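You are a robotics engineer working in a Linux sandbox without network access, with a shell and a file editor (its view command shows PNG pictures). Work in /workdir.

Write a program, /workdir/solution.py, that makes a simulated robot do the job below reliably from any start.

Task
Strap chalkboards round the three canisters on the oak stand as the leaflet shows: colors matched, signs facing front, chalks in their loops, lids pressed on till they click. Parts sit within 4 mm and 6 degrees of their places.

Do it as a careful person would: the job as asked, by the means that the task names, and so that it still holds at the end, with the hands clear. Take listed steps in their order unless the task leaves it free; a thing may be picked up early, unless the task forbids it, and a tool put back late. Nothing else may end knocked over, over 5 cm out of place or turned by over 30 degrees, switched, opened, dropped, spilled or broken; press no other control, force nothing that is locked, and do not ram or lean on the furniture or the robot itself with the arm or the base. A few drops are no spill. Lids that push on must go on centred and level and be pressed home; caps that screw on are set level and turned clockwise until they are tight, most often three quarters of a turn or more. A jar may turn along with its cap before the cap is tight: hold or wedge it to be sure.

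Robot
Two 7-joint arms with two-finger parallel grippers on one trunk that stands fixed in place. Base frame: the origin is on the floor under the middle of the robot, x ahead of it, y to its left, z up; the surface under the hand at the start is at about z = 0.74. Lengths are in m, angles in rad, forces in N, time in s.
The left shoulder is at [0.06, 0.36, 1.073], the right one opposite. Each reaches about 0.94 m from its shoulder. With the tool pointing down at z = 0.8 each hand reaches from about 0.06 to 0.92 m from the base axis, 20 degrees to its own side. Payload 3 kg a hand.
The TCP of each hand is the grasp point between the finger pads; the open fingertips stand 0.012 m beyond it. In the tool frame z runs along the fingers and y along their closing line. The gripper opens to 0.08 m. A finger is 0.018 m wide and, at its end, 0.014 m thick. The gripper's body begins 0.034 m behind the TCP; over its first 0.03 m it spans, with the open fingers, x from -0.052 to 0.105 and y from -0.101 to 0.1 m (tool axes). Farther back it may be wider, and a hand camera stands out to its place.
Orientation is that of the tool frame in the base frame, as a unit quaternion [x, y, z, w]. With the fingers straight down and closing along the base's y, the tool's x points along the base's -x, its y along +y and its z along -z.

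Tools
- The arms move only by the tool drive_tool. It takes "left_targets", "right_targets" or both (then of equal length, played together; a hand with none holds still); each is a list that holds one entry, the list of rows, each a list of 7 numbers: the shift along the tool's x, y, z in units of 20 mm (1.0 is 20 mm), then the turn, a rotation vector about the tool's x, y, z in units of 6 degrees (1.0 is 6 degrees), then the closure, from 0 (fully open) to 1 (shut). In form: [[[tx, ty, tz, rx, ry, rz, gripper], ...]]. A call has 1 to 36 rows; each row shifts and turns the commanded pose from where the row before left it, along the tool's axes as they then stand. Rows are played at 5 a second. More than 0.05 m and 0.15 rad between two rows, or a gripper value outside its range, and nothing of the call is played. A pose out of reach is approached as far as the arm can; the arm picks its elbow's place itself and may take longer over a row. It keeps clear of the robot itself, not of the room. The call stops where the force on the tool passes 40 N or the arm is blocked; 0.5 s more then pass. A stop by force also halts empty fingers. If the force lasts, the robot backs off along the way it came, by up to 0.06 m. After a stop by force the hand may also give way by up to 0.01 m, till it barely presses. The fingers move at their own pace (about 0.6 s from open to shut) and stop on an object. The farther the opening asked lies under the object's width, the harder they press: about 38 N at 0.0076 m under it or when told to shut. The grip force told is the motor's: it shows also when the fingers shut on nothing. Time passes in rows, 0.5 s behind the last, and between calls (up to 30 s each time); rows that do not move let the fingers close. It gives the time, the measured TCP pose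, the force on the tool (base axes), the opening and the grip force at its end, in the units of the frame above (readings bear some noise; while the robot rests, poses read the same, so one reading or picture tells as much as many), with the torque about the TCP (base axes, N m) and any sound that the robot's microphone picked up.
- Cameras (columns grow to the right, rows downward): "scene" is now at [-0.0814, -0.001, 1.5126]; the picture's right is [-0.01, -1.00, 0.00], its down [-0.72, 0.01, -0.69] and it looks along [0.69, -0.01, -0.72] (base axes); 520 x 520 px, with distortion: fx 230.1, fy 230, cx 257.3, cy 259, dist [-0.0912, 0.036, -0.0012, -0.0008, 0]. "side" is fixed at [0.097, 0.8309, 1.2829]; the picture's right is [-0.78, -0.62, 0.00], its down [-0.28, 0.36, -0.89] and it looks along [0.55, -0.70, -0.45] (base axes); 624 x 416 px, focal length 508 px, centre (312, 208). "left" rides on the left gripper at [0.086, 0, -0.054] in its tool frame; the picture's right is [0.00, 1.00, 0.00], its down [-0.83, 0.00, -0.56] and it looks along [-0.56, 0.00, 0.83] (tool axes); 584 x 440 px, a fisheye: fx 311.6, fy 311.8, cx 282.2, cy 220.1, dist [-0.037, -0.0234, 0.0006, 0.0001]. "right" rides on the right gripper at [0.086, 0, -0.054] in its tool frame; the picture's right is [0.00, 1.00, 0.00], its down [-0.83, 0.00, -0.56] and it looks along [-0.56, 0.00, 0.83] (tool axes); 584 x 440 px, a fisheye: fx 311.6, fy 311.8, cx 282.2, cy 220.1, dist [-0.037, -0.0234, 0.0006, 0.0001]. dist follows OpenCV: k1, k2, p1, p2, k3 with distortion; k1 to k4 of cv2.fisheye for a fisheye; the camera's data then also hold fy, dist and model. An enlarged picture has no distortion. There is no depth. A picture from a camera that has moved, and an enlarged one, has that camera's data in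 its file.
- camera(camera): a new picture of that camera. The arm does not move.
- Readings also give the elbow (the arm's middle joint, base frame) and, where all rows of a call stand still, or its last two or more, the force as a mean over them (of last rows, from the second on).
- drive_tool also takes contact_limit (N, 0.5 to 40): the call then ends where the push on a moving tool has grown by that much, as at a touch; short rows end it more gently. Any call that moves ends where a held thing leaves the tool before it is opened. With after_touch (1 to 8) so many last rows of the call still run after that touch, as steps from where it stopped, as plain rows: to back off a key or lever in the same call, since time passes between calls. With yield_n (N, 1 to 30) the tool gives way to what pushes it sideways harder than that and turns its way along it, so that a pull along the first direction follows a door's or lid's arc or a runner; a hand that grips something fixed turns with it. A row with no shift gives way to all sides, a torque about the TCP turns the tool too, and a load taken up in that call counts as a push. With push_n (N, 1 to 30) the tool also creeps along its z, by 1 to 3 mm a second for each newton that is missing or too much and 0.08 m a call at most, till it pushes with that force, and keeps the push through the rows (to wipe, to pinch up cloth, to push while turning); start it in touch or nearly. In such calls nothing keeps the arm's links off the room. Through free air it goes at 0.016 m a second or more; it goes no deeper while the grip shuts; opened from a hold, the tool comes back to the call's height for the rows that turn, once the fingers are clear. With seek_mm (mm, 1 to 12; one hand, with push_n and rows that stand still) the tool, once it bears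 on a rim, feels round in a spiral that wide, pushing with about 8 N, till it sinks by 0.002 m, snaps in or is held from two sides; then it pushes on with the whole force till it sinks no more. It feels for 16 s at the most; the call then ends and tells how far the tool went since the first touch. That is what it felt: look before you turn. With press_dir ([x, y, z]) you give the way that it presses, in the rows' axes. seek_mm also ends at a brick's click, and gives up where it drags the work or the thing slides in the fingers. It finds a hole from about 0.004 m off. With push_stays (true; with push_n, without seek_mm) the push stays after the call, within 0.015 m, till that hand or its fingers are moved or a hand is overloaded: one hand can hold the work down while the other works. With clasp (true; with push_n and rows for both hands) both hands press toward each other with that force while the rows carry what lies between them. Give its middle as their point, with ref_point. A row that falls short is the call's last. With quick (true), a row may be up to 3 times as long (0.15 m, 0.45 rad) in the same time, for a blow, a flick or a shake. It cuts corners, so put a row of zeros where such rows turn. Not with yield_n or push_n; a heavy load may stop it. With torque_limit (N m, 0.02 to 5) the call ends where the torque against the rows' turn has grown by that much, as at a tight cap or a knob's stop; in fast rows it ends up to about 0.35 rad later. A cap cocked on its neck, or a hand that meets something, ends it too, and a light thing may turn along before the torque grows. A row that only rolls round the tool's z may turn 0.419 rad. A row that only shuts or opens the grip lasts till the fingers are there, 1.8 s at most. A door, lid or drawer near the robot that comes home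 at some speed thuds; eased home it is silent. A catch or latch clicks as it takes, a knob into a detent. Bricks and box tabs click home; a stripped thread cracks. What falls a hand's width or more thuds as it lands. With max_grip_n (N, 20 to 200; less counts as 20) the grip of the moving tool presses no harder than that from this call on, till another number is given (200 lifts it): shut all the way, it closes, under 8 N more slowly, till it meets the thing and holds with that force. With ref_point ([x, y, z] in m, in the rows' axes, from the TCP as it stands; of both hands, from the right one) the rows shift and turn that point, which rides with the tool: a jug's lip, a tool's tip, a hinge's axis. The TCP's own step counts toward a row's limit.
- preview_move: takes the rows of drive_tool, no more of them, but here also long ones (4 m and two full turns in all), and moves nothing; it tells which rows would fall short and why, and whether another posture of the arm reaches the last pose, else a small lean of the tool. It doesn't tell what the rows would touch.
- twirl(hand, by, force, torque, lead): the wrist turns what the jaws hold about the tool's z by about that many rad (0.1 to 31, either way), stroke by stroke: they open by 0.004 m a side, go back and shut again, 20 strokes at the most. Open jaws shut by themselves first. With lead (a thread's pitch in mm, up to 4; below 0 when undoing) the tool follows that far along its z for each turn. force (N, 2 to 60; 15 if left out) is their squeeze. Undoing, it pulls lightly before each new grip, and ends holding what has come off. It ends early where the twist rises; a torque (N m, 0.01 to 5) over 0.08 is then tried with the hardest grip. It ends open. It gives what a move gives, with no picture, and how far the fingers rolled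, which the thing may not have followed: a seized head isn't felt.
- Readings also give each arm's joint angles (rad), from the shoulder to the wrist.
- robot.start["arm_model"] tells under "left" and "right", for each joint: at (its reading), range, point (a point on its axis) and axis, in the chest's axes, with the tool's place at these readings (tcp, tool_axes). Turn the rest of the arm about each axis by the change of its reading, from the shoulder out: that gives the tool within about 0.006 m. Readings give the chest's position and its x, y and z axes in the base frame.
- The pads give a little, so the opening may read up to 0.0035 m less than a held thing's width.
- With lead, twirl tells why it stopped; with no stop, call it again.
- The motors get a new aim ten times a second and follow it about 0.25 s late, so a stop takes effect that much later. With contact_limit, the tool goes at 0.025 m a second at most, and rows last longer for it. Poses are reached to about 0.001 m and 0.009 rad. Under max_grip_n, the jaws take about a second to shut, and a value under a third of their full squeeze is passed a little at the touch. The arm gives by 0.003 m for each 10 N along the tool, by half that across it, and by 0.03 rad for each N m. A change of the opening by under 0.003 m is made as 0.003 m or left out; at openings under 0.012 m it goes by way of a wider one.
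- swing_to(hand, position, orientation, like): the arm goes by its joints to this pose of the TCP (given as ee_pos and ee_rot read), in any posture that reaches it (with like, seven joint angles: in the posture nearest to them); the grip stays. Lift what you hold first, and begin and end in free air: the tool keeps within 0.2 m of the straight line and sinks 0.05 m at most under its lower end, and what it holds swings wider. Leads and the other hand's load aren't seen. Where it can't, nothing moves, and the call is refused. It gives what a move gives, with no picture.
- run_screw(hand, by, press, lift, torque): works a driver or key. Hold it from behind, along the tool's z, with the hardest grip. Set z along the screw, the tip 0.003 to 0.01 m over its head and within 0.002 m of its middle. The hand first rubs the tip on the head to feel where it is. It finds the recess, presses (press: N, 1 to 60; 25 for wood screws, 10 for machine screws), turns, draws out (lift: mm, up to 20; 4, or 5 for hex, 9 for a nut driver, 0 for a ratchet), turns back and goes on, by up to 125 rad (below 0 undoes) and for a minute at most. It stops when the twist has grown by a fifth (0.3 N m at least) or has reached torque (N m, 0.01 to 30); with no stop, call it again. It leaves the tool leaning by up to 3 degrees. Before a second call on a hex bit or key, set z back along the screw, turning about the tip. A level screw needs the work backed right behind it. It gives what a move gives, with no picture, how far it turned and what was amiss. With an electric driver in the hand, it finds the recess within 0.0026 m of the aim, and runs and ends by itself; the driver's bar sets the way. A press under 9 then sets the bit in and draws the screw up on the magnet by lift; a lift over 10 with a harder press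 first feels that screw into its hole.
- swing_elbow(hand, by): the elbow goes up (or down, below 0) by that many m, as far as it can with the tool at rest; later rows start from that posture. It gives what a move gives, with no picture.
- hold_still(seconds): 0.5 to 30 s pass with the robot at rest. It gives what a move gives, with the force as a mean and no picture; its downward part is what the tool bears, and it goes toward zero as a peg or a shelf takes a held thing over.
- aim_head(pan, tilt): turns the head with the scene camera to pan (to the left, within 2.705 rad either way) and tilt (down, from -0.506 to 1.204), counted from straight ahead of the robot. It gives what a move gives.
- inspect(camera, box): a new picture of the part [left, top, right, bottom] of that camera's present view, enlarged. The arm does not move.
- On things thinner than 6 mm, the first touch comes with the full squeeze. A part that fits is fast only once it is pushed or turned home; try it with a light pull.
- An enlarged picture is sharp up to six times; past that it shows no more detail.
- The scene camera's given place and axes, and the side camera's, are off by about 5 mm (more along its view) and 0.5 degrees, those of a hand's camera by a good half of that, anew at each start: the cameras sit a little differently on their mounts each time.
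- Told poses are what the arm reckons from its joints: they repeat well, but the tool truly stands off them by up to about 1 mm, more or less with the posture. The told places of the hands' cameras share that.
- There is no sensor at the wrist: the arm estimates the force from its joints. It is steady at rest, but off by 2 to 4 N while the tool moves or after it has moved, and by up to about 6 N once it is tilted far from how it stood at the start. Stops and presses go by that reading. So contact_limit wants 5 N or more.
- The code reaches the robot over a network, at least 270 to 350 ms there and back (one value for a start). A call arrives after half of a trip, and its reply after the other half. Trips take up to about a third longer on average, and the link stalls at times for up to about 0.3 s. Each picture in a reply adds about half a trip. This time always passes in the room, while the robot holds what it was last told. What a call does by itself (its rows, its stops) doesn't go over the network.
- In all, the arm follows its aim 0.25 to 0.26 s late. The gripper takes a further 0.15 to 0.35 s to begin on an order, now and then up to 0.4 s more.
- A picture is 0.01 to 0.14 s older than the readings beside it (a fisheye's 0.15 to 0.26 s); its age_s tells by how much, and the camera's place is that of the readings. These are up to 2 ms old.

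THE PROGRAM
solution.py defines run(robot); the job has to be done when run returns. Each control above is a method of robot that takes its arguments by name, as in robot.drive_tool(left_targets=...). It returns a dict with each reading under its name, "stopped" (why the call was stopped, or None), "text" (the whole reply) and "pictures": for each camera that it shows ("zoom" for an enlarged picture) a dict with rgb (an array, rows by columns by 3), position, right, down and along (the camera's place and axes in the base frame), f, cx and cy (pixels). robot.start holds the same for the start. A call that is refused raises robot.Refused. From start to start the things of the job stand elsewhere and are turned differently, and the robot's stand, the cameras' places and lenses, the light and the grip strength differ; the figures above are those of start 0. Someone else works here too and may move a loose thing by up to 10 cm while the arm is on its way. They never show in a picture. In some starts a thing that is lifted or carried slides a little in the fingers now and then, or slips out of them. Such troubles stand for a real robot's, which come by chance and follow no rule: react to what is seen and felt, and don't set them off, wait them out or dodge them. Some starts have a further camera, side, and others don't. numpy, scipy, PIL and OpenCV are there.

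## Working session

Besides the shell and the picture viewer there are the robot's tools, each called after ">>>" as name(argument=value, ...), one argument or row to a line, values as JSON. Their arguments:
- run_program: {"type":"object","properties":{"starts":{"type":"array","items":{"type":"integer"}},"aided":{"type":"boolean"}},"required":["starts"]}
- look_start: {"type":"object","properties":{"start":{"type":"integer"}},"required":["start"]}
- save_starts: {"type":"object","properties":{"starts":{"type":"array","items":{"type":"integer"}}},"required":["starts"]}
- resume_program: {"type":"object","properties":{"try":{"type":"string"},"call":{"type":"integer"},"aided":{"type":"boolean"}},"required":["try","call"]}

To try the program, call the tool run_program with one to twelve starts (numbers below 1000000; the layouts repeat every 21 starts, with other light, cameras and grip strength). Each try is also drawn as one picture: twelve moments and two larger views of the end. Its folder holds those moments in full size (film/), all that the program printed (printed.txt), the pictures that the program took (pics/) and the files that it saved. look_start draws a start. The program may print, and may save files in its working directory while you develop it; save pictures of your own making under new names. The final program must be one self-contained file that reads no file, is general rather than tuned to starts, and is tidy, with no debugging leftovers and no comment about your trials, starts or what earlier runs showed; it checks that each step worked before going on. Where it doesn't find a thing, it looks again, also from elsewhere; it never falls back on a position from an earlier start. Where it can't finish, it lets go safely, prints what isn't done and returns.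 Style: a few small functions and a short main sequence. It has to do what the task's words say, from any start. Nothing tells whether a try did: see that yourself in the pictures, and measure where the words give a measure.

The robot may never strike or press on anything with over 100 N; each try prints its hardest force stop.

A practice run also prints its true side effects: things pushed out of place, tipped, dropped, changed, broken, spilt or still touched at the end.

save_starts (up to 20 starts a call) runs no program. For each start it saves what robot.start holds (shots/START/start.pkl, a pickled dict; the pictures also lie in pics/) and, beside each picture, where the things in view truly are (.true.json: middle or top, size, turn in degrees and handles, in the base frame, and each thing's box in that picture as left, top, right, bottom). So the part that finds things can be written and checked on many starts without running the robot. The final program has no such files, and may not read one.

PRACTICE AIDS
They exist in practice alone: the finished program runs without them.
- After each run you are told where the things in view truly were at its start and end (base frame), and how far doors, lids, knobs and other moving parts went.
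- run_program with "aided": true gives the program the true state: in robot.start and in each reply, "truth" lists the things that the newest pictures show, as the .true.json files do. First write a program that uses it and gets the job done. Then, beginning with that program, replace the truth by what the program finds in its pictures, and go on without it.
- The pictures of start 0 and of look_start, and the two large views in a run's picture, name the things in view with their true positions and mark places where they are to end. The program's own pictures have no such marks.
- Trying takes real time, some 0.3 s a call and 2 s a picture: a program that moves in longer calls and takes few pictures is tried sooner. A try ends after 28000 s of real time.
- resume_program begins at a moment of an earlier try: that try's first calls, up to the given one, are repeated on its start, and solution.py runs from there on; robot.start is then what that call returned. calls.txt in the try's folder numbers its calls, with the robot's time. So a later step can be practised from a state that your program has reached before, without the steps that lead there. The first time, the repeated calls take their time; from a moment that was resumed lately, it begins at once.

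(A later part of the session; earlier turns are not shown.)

```bash
cd /workdir; cat src/6_job.py
```

```text
# ---------------------------------------------------------------- moving parts

def holding(arm, grasp):
    return max(0.9 * grasp.width - 3, 1.2) < arm.gap < grasp.width + 3


def look_at(arm, part, pose=None):
    pose = part.pose if pose is None else pose
    return arm.look(carry(pose, part.middle), min(part.radius + 12, 130))


def feel_toward(arm, goal, within):
    """Moves slowly to a pose and makes sure of arriving; tells whether the way was free."""
    for _ in range(4):
        if arm.move(goal, step=5, contact_limit=7):
            return False
        if np.abs(to_step(inverse(goal) @ arm.tcp)).max() < within:
            break
    return True


def pick(cell, part, plan):
    """Measures the part from close by and takes it; gives its pose in the hand."""
    arm, grasp, views = plan.arm, plan.grasp, []
    part.pose, arm.opening = plan.start, grasp.width + JAW_ROOM
    run_up, upright = shift(*RUN_UP * way_out(part.pose, grasp)), slant(part.pose) < 20
    if part.kind is BOARD and upright:
        facing = turn(z=bearing(part.pose[:2, 0]) + 90) @ DOWN @ turn(y=-10)
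        views.append(look_from(cell, arm, part.pose[:3, 3], facing, 170, 60))
        arm.go(shift(z=34) @ run_up @ part.pose @ grasp.pose)
    else:
        cell.travel(arm, shift(z=34) @ run_up @ part.pose @ grasp.pose)
    views.append(look_at(arm, part))
    if not measure(cell, part, views, (4, 4, 0.7, 1.5, 1.5, 6) if part.kind.support else RESTING):
        raise Setback(f"the {part.name} is not where it was seen")
    tcp = part.pose @ grasp.pose
    arm.go(run_up @ tcp, within=0.8)
    if not feel_toward(arm, tcp, 1.5) and distance(arm.tcp, tcp) > 3:
        raise Setback(f"the fingers met something above the {part.name}")
    x, _, z, _, pivot, _ = to_step(inverse(arm.tcp) @ tcp)
    arm.grip(0)
    if not holding(arm, grasp):
        raise Setback(f"the fingers did not get the {part.name}")
    part.inserted = False
    if part.taken_from is None:
        part.taken_from = part.pose
    return from_step([x, 0, z, 0, pivot, 0]) @ inverse(grasp.pose)


def measure_in_hand(cell, arm, part, hold):
    """The part's pose in the hand. It may have slid down or pivoted between the fingers, which is believed only if
    the picture fits that clearly better."""
    view, best, best_hold = look_at(arm, part, arm.tcp @ hold), 0, hold
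    guesses = [(0, 0, 0, (0.6, 0.8, 0.6, 0.7, 1.2, 0.6)), *((slide, 0, 0.06, (0.6, 0.8, 3, 0.7, 1.2, 0.6)) for slide in (2, 6, 10)),
               *((slide, pivot, 0.2, (3, 0.8, 3, 0.7, 6, 0.6)) for slide, pivot in product((0, 5, 10), (0, 8, -8, 16, -16, 26, -26)))]
    for slide, pivot, doubt, slack in guesses:
        if best < 0.85 - doubt:
            part.pose = shift(z=-slide) @ arm.tcp @ turn(y=pivot) @ hold
            share = refine(cell, part, [view], slack, arm.tcp)
            if share - doubt > best:
                best, best_hold = share - doubt, inverse(arm.tcp) @ part.pose
    return best_hold


def lower(arm, tcp, entry):
    """Slides the held part down into its place; tells whether it got all the way."""
    if feel_toward(arm, shift(z=entry + 4) @ tcp, 0.45):
        arm.move(shift(z=-1.5) @ tcp, step=2, contact_limit=6)
    return arm.tcp[2, 3] < tcp[2, 3] + (3 if 0 < entry < 10 else 5)


def press(arm):
    """Presses a lid down, harder and harder, until it clicks."""
    for force in (21, 27, 33, 40):
        if not arm.clicked:
            arm.move(shift(z=-40) @ arm.aim, step=1.2, contact_limit=force)
    return arm.clicked


def measure_host(cell, arm, host, goal):
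    view = arm.look(goal[:3, 3], 130) if host is cell.stand else look_at(arm, host)
    return measure(cell, host, [view], (4, 4, 1, 0.6, 0.6, 3))


def square_up(arm, strap):
    """Turns a strap that has come to face aside back to the front, by the part that is held in it."""
    angle = bearing(strap.error()[:2, 0])
    if abs(angle) > 1.6:
        back = strap.pose @ turn(z=-angle) @ inverse(strap.pose)
        if feel_toward(arm, back @ arm.aim, 0.8):
            strap.pose = back @ strap.pose


def place(cell, part, plan, host, hold):
    """Measures the held part and its host from one standpoint and sets the one on the other, or on the table.
    If it catches, it is tried again, and then a little to each side. Tells whether it went in."""
    arm, goal, kind = plan.arm, plan.goal, part.kind
    entry, seat = kind.entry * bool(host or kind.support and slant(goal) < 10), inverse(host.pose) @ goal if host else None
    for attempt, nudge in enumerate(((0, 0), (0, 0), (1.6, 0), (-1.6, 0), (0, 1), (0, -1))):
        hover = hover_over(part, goal) @ inverse(hold)
        if attempt:
            arm.go(shift(z=max(hover[2, 3] - arm.aim[2, 3], 0)) @ arm.aim, hover, step=8)
        else:
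            cell.bring(arm, hover, part, hold)
        if not holding(arm, plan.grasp):
            raise Setback(f"the {part.name} slipped out of the fingers")
        hold = measure_in_hand(cell, arm, part, hold)
        if host:
            if not measure_host(cell, arm, host, goal):
                return False
            goal = host.pose @ seat
        arm.clicked, tcp = False, goal @ inverse(hold)
        tcp[:2, 3] += tcp[:2, :2] @ nudge
        if lower(arm, tcp, entry) and (kind is not LID or not host or press(arm)):
            if host and host.kind is STRAP:
                square_up(arm, host)
            part.pose = shift(z=-kind.drop) @ host.pose @ seat if host else goal
            return True
    return False


def let_go(arm, grasp):
    way = way_out(arm.tcp @ inverse(grasp.pose), grasp)
    arm.grip(grasp.width + JAW_ROOM)
    arm.go(*(shift(*offset) @ arm.aim for offset in (5 * way, RUN_UP * way, RUN_UP * way + [0, 0, 30])), step=15)


def accept(part):
    """Counts a part as placed if it was put into its place and has just been seen there, facing the front."""
    if part.inserted and part.pose is not None:
        if part.round:
            part.pose = min((part.pose @ symmetry for symmetry in part.symmetries), key=slant)
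            part.pose = part.pose @ turn(z=-bearing(part.error()[:2, 0]))
        offset = np.linalg.norm(carry(part.error(), part.middle) - part.middle)
        askew = max(abs(bearing(p.error()[:2, 0])) for p in (part, part.host) if p.host)
        part.mark(offset < 3.5 and slant(part.error()) < 5 and askew < 3)
    return part.placed


def withdraw(cell, plan):
    plan.arm.grip(plan.grasp.width + JAW_ROOM)
    plan.arm.go(plan.arm.aim @ shift(z=-90), step=15)
    cell.park(plan.arm)


def hand_over(cell, part, plan, hold):
    """Holds the part out until the other hand has it too; gives its pose in that hand."""
    giver, onward = plan.arm, plan.onward
    cell.bring(giver, plan.goal @ inverse(hold), part, hold)
    start = giver.tcp @ measure_in_hand(cell, giver, part, hold) @ inverse(plan.goal) @ onward.start
    try:
        cell.travel(onward.arm, start @ shift(z=130) @ onward.grasp.pose)
        return pick(cell, part, onward._replace(start=start))
    except Setback:
        withdraw(cell, onward)
        raise


def lift_and(action, cell, part, plan, *details):
    """Lifts the part and gives the result of an action with it; a setback is passed on only when the hand is empty."""
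    try:
        plan.arm.go(shift(z=5) @ plan.arm.aim, shift(z=45) @ plan.arm.aim, step=12)
        return action(cell, part, plan, *details)
    except Setback as setback:
        if not holding(plan.arm, plan.grasp):
            raise
        print("Setback:", setback)
        return None


def move_part(cell, part, plan, host):
    """Takes a part and sets it down as planned; if that fails, it is put back."""
    try:
        hold, origin = pick(cell, part, plan), part.pose
        if plan.onward and (taken := lift_and(hand_over, cell, part, plan, hold)) is not None:
            first, plan, hold, origin = plan, plan.onward, taken, part.taken_from
            withdraw(cell, first)
        if plan.onward or not lift_and(place, cell, part, plan, host, hold):
            lift_and(place, cell, part, plan._replace(goal=origin), None, hold)
            raise Setback(f"the {part.name} would not go into its place")
    except Setback:
        part.failures.append(plan)
        raise
    finally:
        part.left_at = plan.arm.tcp[:3, 3]
        let_go(plan.arm, plan.grasp)
    part.inserted = bool(host) and host is part.host
    if host:
        seat = inverse(host.pose) @ part.pose
        measure_host(cell, plan.arm, host, part.pose)
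        part.pose = host.pose @ seat
    if measure(cell, part, [look_at(plan.arm, part)], (2, 2, 1.5, 2, 2, 3)) and (accept(part) or not part.inserted):
        part.left_at = None


def ready_twins(cell, part):
    return [twin for twin in cell.twins(part) if twin.pose is not None and twin.left_at is None]


def choose_twin(cell, part, goal):
    """Of several parts that are alike, the one that is easiest to bring to the goal becomes this part."""
    twins = ready_twins(cell, part)
    other = min(twins, key=lambda twin: plan_move(cell, twin, twin.pose, goal).cost) if len(twins) > 1 else twins[0]
    part.pose, part.taken_from, other.pose, other.taken_from = other.pose, other.taken_from, part.pose, part.taken_from


def advance(cell, part):
    """Looks the table over and makes the next move that brings the part to its place; tells whether it is there."""
    survey(cell)
    if part.left_at is not None or not ready_twins(cell, part):
        hunt(cell, part)
    if part is cell.stand:
        part.placed = part.pose[0, 1] > 0.7
    if accept(part):
        return True
    if part is cell.stand:
        plan, host = plan_turn(cell, part), None
    else:
        goal = shift(z=part.kind.drop) @ part.host.pose @ part.seat
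        if part.left_at is None:
            choose_twin(cell, part, goal)
        plan, host = plan_part(cell, part, goal)
    if plan.arm is None:
        raise Standstill(f"no hand can take the {part.name} to its place")
    move_part(cell, part, plan, host)
    return part.placed


def persist(robot, action, tries):
    """Repeats an action until it tells of success."""
    for attempt in range(tries):
        try:
            if action(attempt):
                return True
        except (Setback, robot.Refused) as setback:
            print("Setback:", setback)
            if isinstance(setback, Standstill):
                break
    return False


def do_step(robot, cell, parts):
    """Goes round the parts of one step several times, since one that can't be had may be free once the others are placed."""
    for part in 3 * parts:
        if not part.placed and (part.host is None or part.host.placed):
            persist(robot, lambda _: advance(cell, part), 5)


def run(robot):
    cell = Cell(robot)
    if persist(robot, lambda attempt: calibrate(cell, attempt), 6):
        for _, parts in groupby(cell.parts, key=lambda part: part.kind.name):
            do_step(robot, cell, list(parts))
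    persist(robot, lambda _: cell.park() or True, 3)
    left = [part.name for part in cell.parts if not part.placed]
    print("Not done: " + ", ".join(left) if left else "The set is complete.")
```

```bash
cd /workdir; cat src/2_vision.py; sed -n 1,5p src/3_arm.py
```

```text
# ---------------------------------------------------------------- pictures

# Hue, saturation and brightness of each colour, with the table top taken as white.
COLOUR_RANGES = {GREEN: (100, 175, 0.2, 2, 0.08, 9), PINK: (-40, 4, 0.22, 2, 0.15, 9), BLUE: (190, 245, 0.25, 2, 0.08, 9),
                 WOOD: (27, 43, 0.28, 0.72, 0.2, 9), LEATHER: (6, 28, 0.3, 2, 0.05, 0.9), BRASS: (33, 56, 0.58, 2, 0.1, 9),
                 YELLOW: (45, 72, 0.2, 0.58, 0.4, 9), BLACK: (-99, 400, -1, 0.5, -1, 0.46), PALE: (-99, 400, -1, 0.2, 0.3, 9),
                 BIRCH: (22, 52, 0.11, 0.33, 0.25, 9)}


def palest(rgb):
    """The colour of a picture's greyest quarter, which is the table top where enough of that shows."""
    pixels = rgb[::6, ::6].reshape(-1, 3).astype(np.float32)
    greyness = pixels.min(1) / (pixels.max(1) + 20)
    return np.median(pixels[greyness >= np.quantile(greyness, 0.75)], 0)


def colour_maps(rgb, white):
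    """For each colour, how well every pixel matches it, from 0 to 1."""
    light = np.clip(palest(rgb).mean() / white.mean(), 0.7, 1.3)
    channels = cv2.split(cv2.cvtColor(np.float32(rgb / (light * white)), cv2.COLOR_RGB2HSV))
    channels[0][channels[0] > 290] -= 360
    maps = np.ones((OTHER + 1, *rgb.shape[:2]), np.float32)
    for colour, limits in COLOUR_RANGES.items():
        for channel, low, high, soft in zip(channels, limits[::2], limits[1::2], (6, 0.12, 0.12)):
            maps[colour] *= np.clip(np.minimum(channel - low, high - channel) / soft + 0.5, 0, 1)
    maps[OTHER] = 0
    return maps


def camera_pose(picture):
    pose = shift(*np.multiply(picture["position"], 1000))
    pose[:3, :3] = Rotation.from_matrix(np.c_[picture["right"], picture["down"], picture["along"]]).as_matrix()
    return pose


class View:
    """An enlarged picture, which has no distortion, the camera that took it and the solids in front of it."""

    def __init__(self, picture, camera, foreground=()):
        self.told, self.camera, self.foreground = camera_pose(picture), camera, list(foreground)
        self.focal, self.centre = picture["f"], np.array([picture["cx"], picture["cy"]])
        self.image = cv2.GaussianBlur(picture["rgb"].astype(np.float32), (0, 0), 1.0)
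        self.colours = colour_maps(self.image, camera.white)

    @property
    def pose(self):
        return self.told @ self.camera.mount

    def project(self, points):
        seen = carry(inverse(self.pose), points)
        return self.centre + self.focal * seen[..., :2] / np.maximum(seen[..., 2:], 1)

    def shows(self, points):
        pixels = self.project(points)
        return ((pixels > 4) & (pixels < np.subtract(self.image.shape[1::-1], 5))).all(-1)

    def pixel_size(self, point):
        return max(carry(inverse(self.pose), point)[2], 30) / self.focal

    def read(self, maps, colours, pixels):
        """The values of the given colours' maps at these pixels, 0 outside the picture."""
        x, y = np.moveaxis(np.rint(pixels).astype(int), -1, 0)
        column, row = np.clip(x, 0, maps.shape[2] - 1), np.clip(y, 0, maps.shape[1] - 1)
        return maps[colours, row, column] * ((x == column) & (y == row))


Edges = namedtuple("Edges", "points across colours")
BEST_VIEW = 1 / 0.05 ** 2  # the most weight that one picture gets, since the models are not exact


def hidden(points, eye, scene):
    """Which of the points the scene, a list of (solids, pose), hides from the eye."""
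    blocked = np.zeros(len(points), bool)
    for solids, pose in scene:
        origin = carry(inverse(pose), eye)
        sight = carry(inverse(pose), points) - origin
        blocked |= cast(solids, origin, unit(sight))[0] < np.linalg.norm(sight, axis=1) - 2
    return blocked


def predict_edges(part, view, scene):
    """The part's edges that the view should show, in the part's frame."""
    eye, pixel = view.pose[:3, 3], view.pixel_size(part.pose[:3, 3])
    points, across, colours = visible_edges(part.solids, carry(inverse(part.pose), eye), pixel, max(0.7, 3 * pixel))
    sides = carry(part.pose, np.concatenate([points - 3 * pixel * across, points + 3 * pixel * across]))
    keep = (view.shows(sides) & ~hidden(sides, eye, scene)).reshape(2, -1).all(0)
    return Edges(points[keep], across[keep], colours[keep])


def measure_edges(view, points, across, colours, reach):
    """Looks across each edge: how many pixels off the picture has it, how sharp it is and how well its colours fit."""
    pixels = view.project(points)
    normals = view.project(points + across * carry(inverse(view.pose), points)[:, 2:] / view.focal) - pixels
    steps = np.arange(-reach - 2, reach + 2.1, 0.5)
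    path = (pixels[:, None] + steps[:, None] * normals[:, None]).astype(np.float32)
    profile = cv2.remap(view.image, path[..., 0], path[..., 1], cv2.INTER_CUBIC, borderMode=cv2.BORDER_REPLICATE)
    slope = np.linalg.norm(profile[:, 2:] - profile[:, :-2], axis=2)[:, 2:-2]
    before, here, after = slope[:, :-2], slope[:, 1:-1], slope[:, 2:]
    first, second = (view.read(view.colours, colours[:, [side]], path) for side in (0, 1))
    first, second = (np.where(colours[:, [side]] == OTHER, 1 - other, own)
                     for side, own, other in ((0, first, second), (1, second, first)))
    match = np.sqrt((0.1 + first[:, :-8]) * (0.1 + second[:, 8:])) / 1.1
    merit = np.sqrt(here) * match * np.exp(-(steps[4:-4] / reach) ** 2) * ((here >= before) & (here >= after))
    best = np.arange(len(points)), merit.argmax(1)
    bend = np.minimum(before[best] - 2 * here[best] + after[best], -1e-6)
    offset = steps[4:-4][best[1]] + np.clip(0.25 * (before[best] - after[best]) / bend, -0.25, 0.25)
    return offset, np.clip((here[best] - 1.5) / 8, 0, 1) * (merit[best] > 0), match[best]


def leverage(frame, points, across):
    """How far edges move across themselves for each unit of a step made in this frame."""
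    points, across = carry(inverse(frame), points), across @ frame[:3, :3]
    return np.c_[across, np.radians(np.cross(points, across))]


def fit(sightings, frame, slack, mount_slack=(0,) * 6, reach=8, by_colour=False):
    """Moves the parts, as one body, until their edges lie on those in the pictures.

    sightings lists (part, view, scene). slack holds the likely errors of the parts' pose in the given frame,
    mount_slack those of the camera on its mount. Gives the share of the expected edges that the pictures confirm;
    by_colour makes the edges of the part's telling colour count as much as all the others.
    """
    stiffness, moved = 1 / np.maximum(np.r_[slack, mount_slack], 1e-4) ** 2, np.zeros(12)
    for index, span in enumerate((reach, reach, (reach + 3) // 2, 4, 3, 3)):
        if index % 3 == 0:
            predicted = [predict_edges(*sighting) for sighting in sightings]
        measured = []
        for (part, view, _), edges in zip(sightings, predicted):
            if len(edges.points) < 8:
                continue
            points, across = carry(part.pose, edges.points), edges.across @ part.pose[:3, :3].T
            offset, sharpness, match = measure_edges(view, points, across, edges.colours, span)
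            scale = view.focal / carry(inverse(view.pose), points)[:, 2]
            rows = scale[:, None] * np.c_[leverage(frame, points, across), -leverage(view.pose, points, across)]
            weights = sharpness * np.sqrt(match) / 6
            found = (np.abs(offset) < np.maximum(0.45 * scale, 1.5)) & (sharpness > 0.1)
            measured.append((rows, offset, weights / max(weights @ scale ** 2 / BEST_VIEW, 1), found, match, edges.colours))
        if not measured:
            return 0.0
        rows, errors, weights, found, match, colours = map(np.concatenate, zip(*measured))
        step = np.zeros(12)
        for tolerance in np.maximum(span * np.array([0.5, 0.3, 0.2, 0.2]), 0.7):
            weighted = rows.T * weights / (1 + ((errors - rows @ step) / tolerance) ** 2)
            step = np.linalg.solve(weighted @ rows + np.diag(stiffness), weighted @ errors - stiffness * moved)
        moved += step
        for part in {sighting[0] for sighting in sightings}:
            part.pose = frame @ from_step(step[:6]) @ inverse(frame) @ part.pose
        camera = sightings[0][1].camera
        camera.mount = camera.mount @ from_step(step[6:])
    outline = colours[:, 0] != colours[:, 1]
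    share = (found * np.where(match > 0.5, 1, 0.5))[outline].sum() / max(outline.sum(), 30)
    telling = outline & (colours == part.colour).any(1)
    return np.sqrt(share * (found & (match > 0.5))[telling].sum() / max(telling.sum(), 1)) if by_colour else share


def balance(colours, few):
    """Weights for an average in which each colour counts about the same, unless it has only few samples."""
    weights = (colours != OTHER) / (np.bincount(colours)[colours] + few)
    return weights / max(weights.sum(), 0.5)


def likeness(part, view, scene):
    """How well the picture has the colours that the part should show."""
    solids = [*part.solids, STROKES[part.colour]] if part.kind is BOARD else part.solids
    eye, spread = carry(inverse(part.pose), view.pose[:3, 3]), np.random.default_rng(0).uniform(0.15, 0.85, (120, 3))
    rays = unit(np.concatenate([s.low + spread * (s.high - s.low) for s in solids]) - eye)
    depth, colours, _ = cast(solids, eye, rays)
    points = carry(part.pose, eye + rays * np.minimum(depth, 1e4)[:, None])
    colours[~view.shows(points) | hidden(points, view.pose[:3, 3], scene)] = OTHER
    return view.read(view.colours, colours, view.project(points)) @ balance(colours, 30)


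def coloured(view, colours, size, points):
    """Which of the points show one of these colours within size of them."""
    if not view.shows(points).any():
        return np.zeros(len(points), bool)
    width = int(2 * size / view.pixel_size(points[view.shows(points)].mean(0))) + 1
    patches = cv2.blur(view.colours[colours].max(0), (width, width))[None]
    return view.shows(points) & (view.read(patches, 0, view.project(points)) > 0.06)


def search(part, view, spots, attitudes, grain, support=()):
    """Scores the part by the colours along its edges, at every spot and in every attitude, which is given in a frame
    on the spot whose x points away from the camera. Gives the best few poses with their scores."""
    if not len(spots):
        return []
    eye, pixel = view.pose[:3, 3], view.pixel_size(spots.mean(0))
    maps = np.array([cv2.blur(m, (int(grain / pixel) | 1,) * 2) for m in view.colours])
    away = unit((spots - eye) * [1, 1, 0])
    axes = np.stack([away, np.cross([0, 0, 1], away), np.tile([0, 0, 1], (len(spots), 1))], 1)
    typical_eye = np.median(np.einsum("sij,sj->si", axes, eye - spots), 0)
    scores = []
    for attitude in attitudes:
        points, across, colours = visible_edges(part.solids, carry(inverse(attitude), typical_eye), 0.1, grain, support)
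        use = np.flatnonzero(colours[:, 0] != colours[:, 1])
        weight, use = len(use) / (len(use) + 20), use[::len(use) // 100 + 1]
        a, b = (view.project(spots[:, None] + carry(attitude, (points + side * grain / 2 * across)[use]) @ axes)
                for side in (-1, 1))
        contrast = [view.read(maps, colours[use, 0], a) - view.read(maps, colours[use, 0], b),
                    view.read(maps, colours[use, 1], b) - view.read(maps, colours[use, 1], a)]
        scores.append(weight * np.hstack(contrast) @ balance(colours[use].T.ravel(), 4))
    scores, best = np.array(scores), []
    while len(best) < 6 and scores.max() > 0.06:
        k, i = np.unravel_index(scores.argmax(), scores.shape)
        best.append((scores[k, i], shift(*spots[i]) @ turn(z=bearing(away[i])) @ attitudes[k]))
        alike = [np.trace(attitude[:3, :3] @ attitudes[k][:3, :3].T) > -0.4 for attitude in attitudes]
        scores[np.ix_(alike, np.linalg.norm(spots - spots[i], axis=1) < 25)] = 0
    return best


# ---------------------------------------------------------------- the robot

class Setback(Exception):
```

```bash
cd /workdir; cat src/5_find.py; cat dev/block.py dev/huntplan.py dev/sub.py
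```

```text
# ---------------------------------------------------------------- knowing where things are

CONFIRMED = 0.5
RESTING, TUMBLED = (6, 6, 0.7, 0.4, 0.4, 6), (8, 8, 12, 10, 10, 10)
TABLE_AREA = (300, -900), (1100, 750)
Match = namedtuple("Match", "share pose")


def best_of(matches):
    return max(matches, key=lambda match: match.share)


class Cell:
    """The robot and what it knows of the table."""

    def __init__(self, robot):
        self.arms = []
        self.arms += [Arm(robot, side, self.arms) for side in ("left", "right")]
        robot.aim_head(pan=0.0, tilt=0.75)
        self.head, self.views, self.level = Camera(robot, "scene"), [], 740.0
        self.parts = canister_set()
        self.stand = self.parts[0]

    def scene(self, skip=None):
        """The solids on the table, with the rack and the chalk holder but without the part to skip."""
        things = [(p.solids, p.pose) for p in self.parts if p is not skip]
        supports = [(p.kind.support, p.pose if p.taken_from is None else p.taken_from) for p in self.parts if p.kind.support]
        things += [(solids, pose) for solids, pose in supports if pose is not None and slant(pose) < 10]
        return [(solids, pose) for solids, pose in things if pose is not None]

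    @property
    def table(self):
        return [(TABLE, shift(z=self.level))]

    @property
    def back(self):
        """How far off the leaflet may begin; it leans back behind the stand."""
        return (700 if self.stand.pose is None else self.stand.pose[0, 3]) + 85

    def twins(self, part):
        """The parts just like this one that are not yet in place, itself included."""
        return [p for p in self.parts if p.kind is part.kind and p.colour == part.colour and not p.placed]

    def bare(self, points):
        """Whether the head camera saw the bare table top at all these points."""
        return np.max([view.read(view.colours, PALE, view.project(points)) for view in self.views], 0).min() > 0.5

    def route(self, start, goal, height, girth=105):
        """Up to the height, across and down; the way across keeps all within girth of the tool off the leaflet."""
        ends = [shift(z=max(height - pose[2, 3], 0)) @ pose for pose in (start, goal)]
        limit = self.back - girth if distance(*ends) > 60 else np.inf
        return [ends[0], *(shift(x=min(limit - pose[0, 3], 0)) @ pose for pose in ends), ends[1], goal]

    def travel(self, arm, goal):
        way = self.route(arm.aim, goal, self.level + 235)
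        if distance(arm.tcp, arm.home) < 10:
            arm.swing(way[2])
            way = way[3:]
        arm.go(*way)

    def bring(self, arm, goal, part, hold):
        """Carries a part gently, and no higher than the things on its way demand."""
        body = np.concatenate([PALM_POINTS, lattice(finger_solids(arm.gap), 12), carry(hold, lattice(part.solids, 12))])
        girth, others = np.linalg.norm(body[:, :2], axis=1).max(), self.scene(part) + self.table
        corners = self.route(arm.aim, goal, 0, girth)
        poses = [pose for start, end in zip(corners, corners[1:]) for pose in arm.line(start, end, 20)]
        height = max((pose[2, 3] + depth for pose in poses for depth in depths(carry(pose, body), others, 14)), default=0)
        arm.go(*self.route(arm.aim, goal, height, girth), step=28)

    def park(self, *arms):
        for arm in arms or self.arms:
            if distance(arm.tcp, arm.home) > 10:
                arm.go(*self.route(arm.aim, arm.home, self.level + 235)[:2])
                arm.swing(arm.home)


def sightings(cell, part, views):
    return [(part, view, cell.scene(part) + view.foreground) for view in views]


def refine(cell, part, views, slack=RESTING, frame=None, by_colour=False, within=5):
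    """Corrects a part's pose if the pictures confirm it near there; gives the confirmed share of its edges, else 0."""
    before = part.pose
    reach = int(np.clip(within / views[0].pixel_size(before[:3, 3]), 6, 16))
    frame = shift(*before[:3, 3]) if frame is None else frame
    share = fit(sightings(cell, part, views), frame, slack, reach=reach, by_colour=by_colour)
    if share < CONFIRMED:
        part.pose = before
    return share * (share >= CONFIRMED)


def measure(cell, part, views, slack=RESTING):
    """Refines a pose from close by. One rim is easily taken for the next, so a middling fit is tried from round about."""
    before = part.pose
    matches = [Match(refine(cell, part, views, slack), part.pose)]
    for x, y in ((2, 0), (-2, 0), (0, 2), (0, -2)) if matches[0].share < 0.75 else ():
        part.pose = shift(x, y) @ before
        matches.append(Match(refine(cell, part, views, slack, within=2), part.pose))
    share, part.pose = best_of(matches)
    return share


def grid(low, high, spacing, level):
    return np.stack(np.meshgrid(*(np.arange(a, b, spacing) for a, b in zip(low, high)), level), -1).reshape(-1, 3)


def unclaimed(cell, part, pose):
    """Whether no other part of the same kind is known to be there."""
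    return all(np.linalg.norm(carry(pose - p.pose, part.middle)) > 28 for p in cell.parts
               if p is not part and p.kind is part.kind and p.pose is not None)


def find(cell, part, views, area=TABLE_AREA, slack=RESTING):
    """Searches the pictures for a part that stands upright; its pose becomes None if it isn't there."""
    kind, guesses = part.kind, []
    spots, attitudes = grid(*area, kind.grain, cell.level + kind.height), [turn(z=angle) for angle in kind.turns]
    for view in views:
        likely = spots[coloured(view, [part.colour], kind.size, spots + [0, 0, kind.core])]
        guesses += search(part, view, likely, attitudes, kind.grain, kind.support)
    others = [(p.solids, p.pose) for p in cell.parts if p is not part and p.pose is not None]
    guesses = [(score, pose) for score, pose in guesses
               if unclaimed(cell, part, pose) and not covered(np.array([[*pose[:2, 3], cell.level]]), others, -4)]
    matches = [Match(0, None)]
    for score, part.pose in sorted(guesses, key=lambda guess: -guess[0])[:6]:
        share = refine(cell, part, views, slack, by_colour=True)
        if share:
            matches.append(Match(share + score / 2, part.pose))
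    part.pose = best_of(matches).pose
    return part.pose is not None


def tumbles(part):
    """The part resting on the origin in attitudes all round."""
    axis, spins = (turn(x=90), range(0, 90, 15)) if part.kind is BOARD else (np.eye(4), [0] if part.round else range(0, 360, 24))
    for tilt in np.linspace(0, 180, 13 if part.round else 9):
        for heading, spin in product(np.linspace(0, 360, int(np.sin(np.radians(tilt)) * (24 if part.round else 16)) + 1, endpoint=False), spins):
            yield part.resting(turn(z=heading) @ turn(y=tilt) @ turn(z=spin - heading) @ axis)


def fit_freely(cell, part, views, pose):
    """Fits a part from a guess, free to move in every way; tells how well shape and colour agree then, and the pose."""
    part.pose, seen = pose, sightings(cell, part, views)
    for _ in range(2):
        shape = fit(seen, shift(*carry(part.pose, part.middle)), TUMBLED, reach=16)
    colour = np.mean([likeness(*sighting) for sighting in seen])
    return Match(np.sqrt(shape * colour) * unclaimed(cell, part, part.pose), part.pose)


def best_way_round(cell, part, views, pose):
    """The best match among the ways round in which a part looks much the same."""
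    ways = [turn(y=quarter) for quarter in range(0, 360, 90)] if part.kind is BOARD else [np.eye(4), turn(x=180)]
    return best_of(fit_freely(cell, part, views, pose @ shift(z=part.middle[2]) @ way @ shift(z=-part.middle[2])) for way in ways)


def find_fallen(cell, part, views, point, guesses):
    """Searches close pictures for a part that lies near a point in any attitude, on the table or up on other things."""
    paints, attitudes = list({solid.colour for solid in part.solids} - {PALE}), list(tumbles(part))
    area = point[:2] - 120, point[:2] + 120
    upright = [part.pose] if find(cell, part, views, area) else []
    matches = [Match(0, None), *(fit_freely(cell, part, views, pose) for pose in guesses + upright)]
    for height, view in product((5, 25, 50, 85, 115), views):
        spots = grid(*area, 5, cell.level + height)
        for _, pose in search(part, view, spots[coloured(view, paints, part.radius, spots + [0, 0, 15])], attitudes, 5):
            share, pose = fit_freely(cell, part, [view], pose)
            if share > 0.25:
                matches.append(fit_freely(cell, part, views, pose))
        if view is views[-1] and best_of(matches).share > 0.7:
            break
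    return best_of(matches)


def settled(cell, part, pose):
    """The pose raised out of the table if need be, and that of a round part spun until its y lies level."""
    pose = pose @ turn(z=bearing(pose[2, :2]) * part.round)
    return shift(z=max(cell.level - carry(pose, part.outline)[:, 2].min(), 0)) @ pose


def traces(cell, part, views, near):
    """The few places where pictures show the part's colour and no known part explains it, those near a point first."""
    spots, found = grid(*TABLE_AREA, 4, cell.level + 10), []
    alike = [(grown(p.solids, 5), p.pose) for p in cell.parts if p is not part and p.colour == part.colour and p.pose is not None]
    for view in views:
        eye, hits = view.pose[:3, 3], spots[view.read(view.colours, part.colour, view.project(spots)) > 0.5]
        found.append(hits[~hidden(2 * hits - eye, eye, alike)])
    spots, places = np.concatenate(found), []
    size = np.minimum(KDTree(spots).query_ball_point(spots, 20, return_length=True), 20)
    weight = size * (size > 5) / (100 + np.linalg.norm((spots - near)[:, :2], axis=1)) ** 2
    while len(places) < 2 and weight.any():
        places.append(spots[weight.argmax()])
        weight[np.linalg.norm(spots - places[-1], axis=1) < 100] = 0
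    return places


def photograph_table(cell):
    cell.park()
    told = camera_pose(cell.head.lens)
    cell.views = [cell.head.zoom(told, np.array([700, y, cell.level]), 340) for y in (380, -70, -520)]


def survey(cell):
    """Looks the table over with the head camera: checks each loose part, and searches for those that are gone."""
    photograph_table(cell)
    loose, stand_was = [p for p in cell.parts if p is cell.stand or not p.placed], cell.stand.pose
    for part in loose:
        if part.pose is not None and not refine(cell, part, cell.views, by_colour=True):
            part.pose = None
    for part in sorted(loose, key=lambda p: p is cell.stand):
        if part.pose is None:
            find(cell, part, cell.views)
    if stand_was is not None:
        if cell.stand.pose is None or np.abs(to_step(inverse(stand_was) @ cell.stand.pose)).max() < 2:
            cell.stand.pose = stand_was


def look_from(cell, arm, point, rotation, away, radius, aside=0):
    """Points the hand's camera at a point from a distance, or a little past it, and takes a picture."""
    pose = rotation.copy()
    pose[:3, 3] = point - carry(pose @ arm.eye, np.array([aside, 0, away])) + pose[:3, 3]
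    for _ in range(30):
        if arm.effort(pose) > 4 or pose[0, 3] > cell.back:
            pose[:2, 3] += 15 * unit((arm.shoulder - pose[:3, 3])[:2])
    if distance(arm.tcp, pose) > 250:
        cell.travel(arm, pose)
    else:
        arm.go(pose)
    return arm.look(point, radius)


def look_down(cell, point, tilts, away, radius):
    """Pictures of a point that the nearer hand takes from above, one for each roll and lean."""
    arm = min(cell.arms, key=lambda arm: np.linalg.norm(point - arm.shoulder))
    facing, arm.opening = turn(z=bearing(point - arm.shoulder) - 20 * arm.sign) @ DOWN, 80
    views = [look_from(cell, arm, point, facing @ turn(*tilt), away, radius) for tilt in tilts]
    cell.park()
    return views


def leads(cell, part, guesses):
    """Points near which a lost part may lie, the likeliest first. The last ones come from going over the table
    with the hands' cameras, which see behind what hides it from the head."""
    near = np.array([*((600, 0) if part.left_at is None else part.left_at[:2]), cell.level + 10])
    yield from (carry(pose, part.middle) for pose in guesses)
    yield from sorted([*traces(cell, part, cell.views, near), near], key=lambda point: np.linalg.norm(point - near) or 170)
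    for x, y in product((cell.back - 240, cell.back - 30), (-430, -140, 140, 430)):
        views = look_down(cell, np.array([x, y, cell.level]), [(0, 18)], 380, 400)
        if find(cell, part, views):
            yield carry(part.pose, part.middle)
        yield from traces(cell, part, views, np.array([x, y, cell.level]))[:1]


def likely_poses(cell, part):
    """Its place, if the part was put there, and where the head camera sees it, which can't tell how far off that is."""
    poses = [part.host.pose @ part.seat] if part.inserted else []
    if part.pose is not None:
        sight = unit(part.pose[:3, 3] - cell.views[0].pose[:3, 3])
        poses += [shift(*depth * sight) @ part.pose for depth in (0, -14, 14, -28, 28, 42)]
    return poses


def hunt(cell, part):
    """Finds a part that may have fallen: looks from two sides at each lead, and from two more at what seems to be it."""
    guesses, tried = likely_poses(cell, part), []
    for point in leads(cell, part, guesses):
        if all(np.linalg.norm(point - other) > 70 for other in tried):
            tried.append(point)
            views = look_down(cell, point, [(20, 18), (-20, 18)], 280, 130)
            share, pose = find_fallen(cell, part, views, point, guesses)
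            if share > 0.3:
                views += look_down(cell, carry(pose, part.middle), [(0, 0), (0, 40)], 270, part.radius + 25)
                share, pose = best_way_round(cell, part, views, pose)
            if share > CONFIRMED:
                part.pose = settled(cell, part, pose)
                return
    part.pose = None
    raise Standstill(f"the {part.name} was not found")


def calibrate_hand(cell, arm, attempt):
    """Finds how the hand's camera sits on its mount by looking at one part from several sides; gives that part."""
    marks = [p for p in cell.parts if p.kind in (CANISTER, STRAP) and p.pose is not None]
    if not marks:
        raise Setback("there is nothing to calibrate on")
    marks.sort(key=lambda p: np.linalg.norm(p.pose[:3, 3] - arm.shoulder - [480, 0, 0]))
    mark = marks[attempt % min(len(marks), 2)]
    arm.opening, views = 80, []
    for yaw, roll, lean, away, aside in ((-30, 0, -14, 230, 0), (-80, 0, 24, 210, 0), (-10, 0, 15, 200, 110), (-10, 0, 15, 200, -110),
                                         (0, 22, 8, 220, 0), (30, -22, 8, 220, 0), (90, 0, 24, 170, 0)):
        point = carry(mark.pose, mark.middle)
        facing = turn(z=bearing(point - arm.shoulder) - arm.sign * (yaw + 20))
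        views.append(look_from(cell, arm, point, facing @ DOWN @ turn(roll, lean), away, 70, aside))
        if len(views) == 1 and not find(cell, mark, views, (point[:2] - 40, point[:2] + 40), (8, 8, 8, 0.6, 0.6, 6)):
            raise Setback(f"the {mark.name} was not where it had been seen")
    for reach in (24, 6):
        share = fit(sightings(cell, mark, views), mark.pose, (20, 20, 20, 0.3, 0.3, 10), (3, 3, 4, 0.4, 0.4, 0.4), reach)
    if share < 0.6:
        raise Setback(f"the {arm.side} camera's pictures do not agree")
    return mark


def calibrate(cell, attempt):
    """Sets the three cameras and the table's height right against the arms' own readings."""
    for camera in (cell.head, *(arm.camera for arm in cell.arms)):
        camera.mount = np.eye(4)
    survey(cell)
    marks = []
    for arm in cell.arms:
        marks.append(calibrate_hand(cell, arm, attempt))
        cell.park()
    cell.level = np.mean([mark.pose[2, 3] for mark in marks])
    for part in cell.parts:
        if part not in marks:
            part.pose = None
    seen = [sighting for mark in marks for sighting in sightings(cell, mark, cell.views)]
    for reach in (18, 6):
        share = fit(seen, np.eye(4), (0,) * 6, (5, 5, 8, 0.5, 0.5, 0.5), reach)
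    if share < CONFIRMED:
        raise Setback("the head camera does not agree with the hands' cameras")
    return True
exec(open('/workdir/dev/drops.py').read())
L=(0,7,14,21,28,35)
def fam():
    for q in range(0,360,90):
        for y in (-20.5,-27):
            for d in (7.5,10.5):
                for sk in (0,-8,8): yield f'e{y:.0f}/{d:.0f}/{sk}',pinches((0,y,d),66,(90+sk,270+sk),leans=L,above=turn(y=q)@turn(x=90))
        for z in (24,): yield f'upedge',pinches((0,0,z),66,(90,270),leans=L,above=turn(y=q))
        for y in (-20.5,-27): yield f'back{y:.0f}',pinches((0,y,10.8),66,(90,270),leans=L,above=turn(y=q)@turn(x=-90))
    yield 'clipx',pinches((0,7,14.6),13.5,(90,270),leans=L,above=turn(x=-90))
    yield 'clipz',pinches((0,7,14.6),19.5,(0,180),leans=L,above=turn(x=-90))
for f in sys.argv[1:]:
    c,p,_,r=load_drop(f); others=c.scene(p); o={}
    for name,gs in fam():
        for g in gs:
            if min(a.effort(p.pose@g.pose) for a in c.arms)<np.inf and hand_fits(c,p,p.pose,g,others,0):
                m=next(m for m in (4.5,1.5,0) if hand_fits(c,p,p.pose,g,others,m)); o.setdefault(name,[]).append((m,round(np.degrees(np.arcsin((inverse(g.above)@g.pose)[2,0])))))
    rel=inverse(c.stand.pose)@p.pose; n=-rel[:3,1]
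    tw=min(abs((bearing(rel[:2,k])+45)%90-45) for k in(0,2))
    print(f[-25:-4],carry(rel,p.middle).round(),'face z %.2f'%n[2],'twist %.0f'%tw,{k:max(v) for k,v in o.items()},flush=True)
# huntplan.py hunt_N.pkl... : plan from a recorded hunt
exec(open('/workdir/dev/drops.py').read())
def gname(g): return '%g/%d'%(g.width,round(np.degrees(np.arcsin((inverse(g.above)@g.pose)[2,0]))))
def show(pl): return 'none' if pl.arm is None else f'{pl.arm.side[0]} {gname(pl.grasp)}'+(' > '+show(pl.onward) if pl.onward else ' to %s'%pl.goal[:3,3].round())
for f in sys.argv[1:]:
    c,p,_,r=load_drop(f); c.bare=lambda pts: pts[:,0].min()>380
    t=time.time(); n=sum(easiest_hold(c,a,p,p.pose,g)[0]<np.inf for a in c.arms for g in p.kind.grasps)
    pl=plan_part(c,p,shift(z=p.kind.drop)@p.host.pose@p.seat)[0] if n else Plan(np.inf)
    print(f[-26:],p.name,'at',carry(inverse(c.stand.pose)@p.pose,p.middle).round(),n,'holds | cost %.1f'%pl.cost,show(pl),'%.0fs'%(time.time()-t),flush=True)
def _p(f): return '/workdir/'+f if '/' in f else f'/workdir/src/{f}.py'
def sub(f,a,b,n=1):
    f=_p(f); s=open(f).read(); assert s.count(a)>=1,(f,a); open(f,'w').write(s.replace(a,b) if n==0 else s.replace(a,b,n))
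def between(f,a,b,new):
    f=_p(f); s=open(f).read(); i=s.index(a); j=s.index(b,i) if b else len(s); open(f,'w').write(s[:i]+new+s[j:])
```

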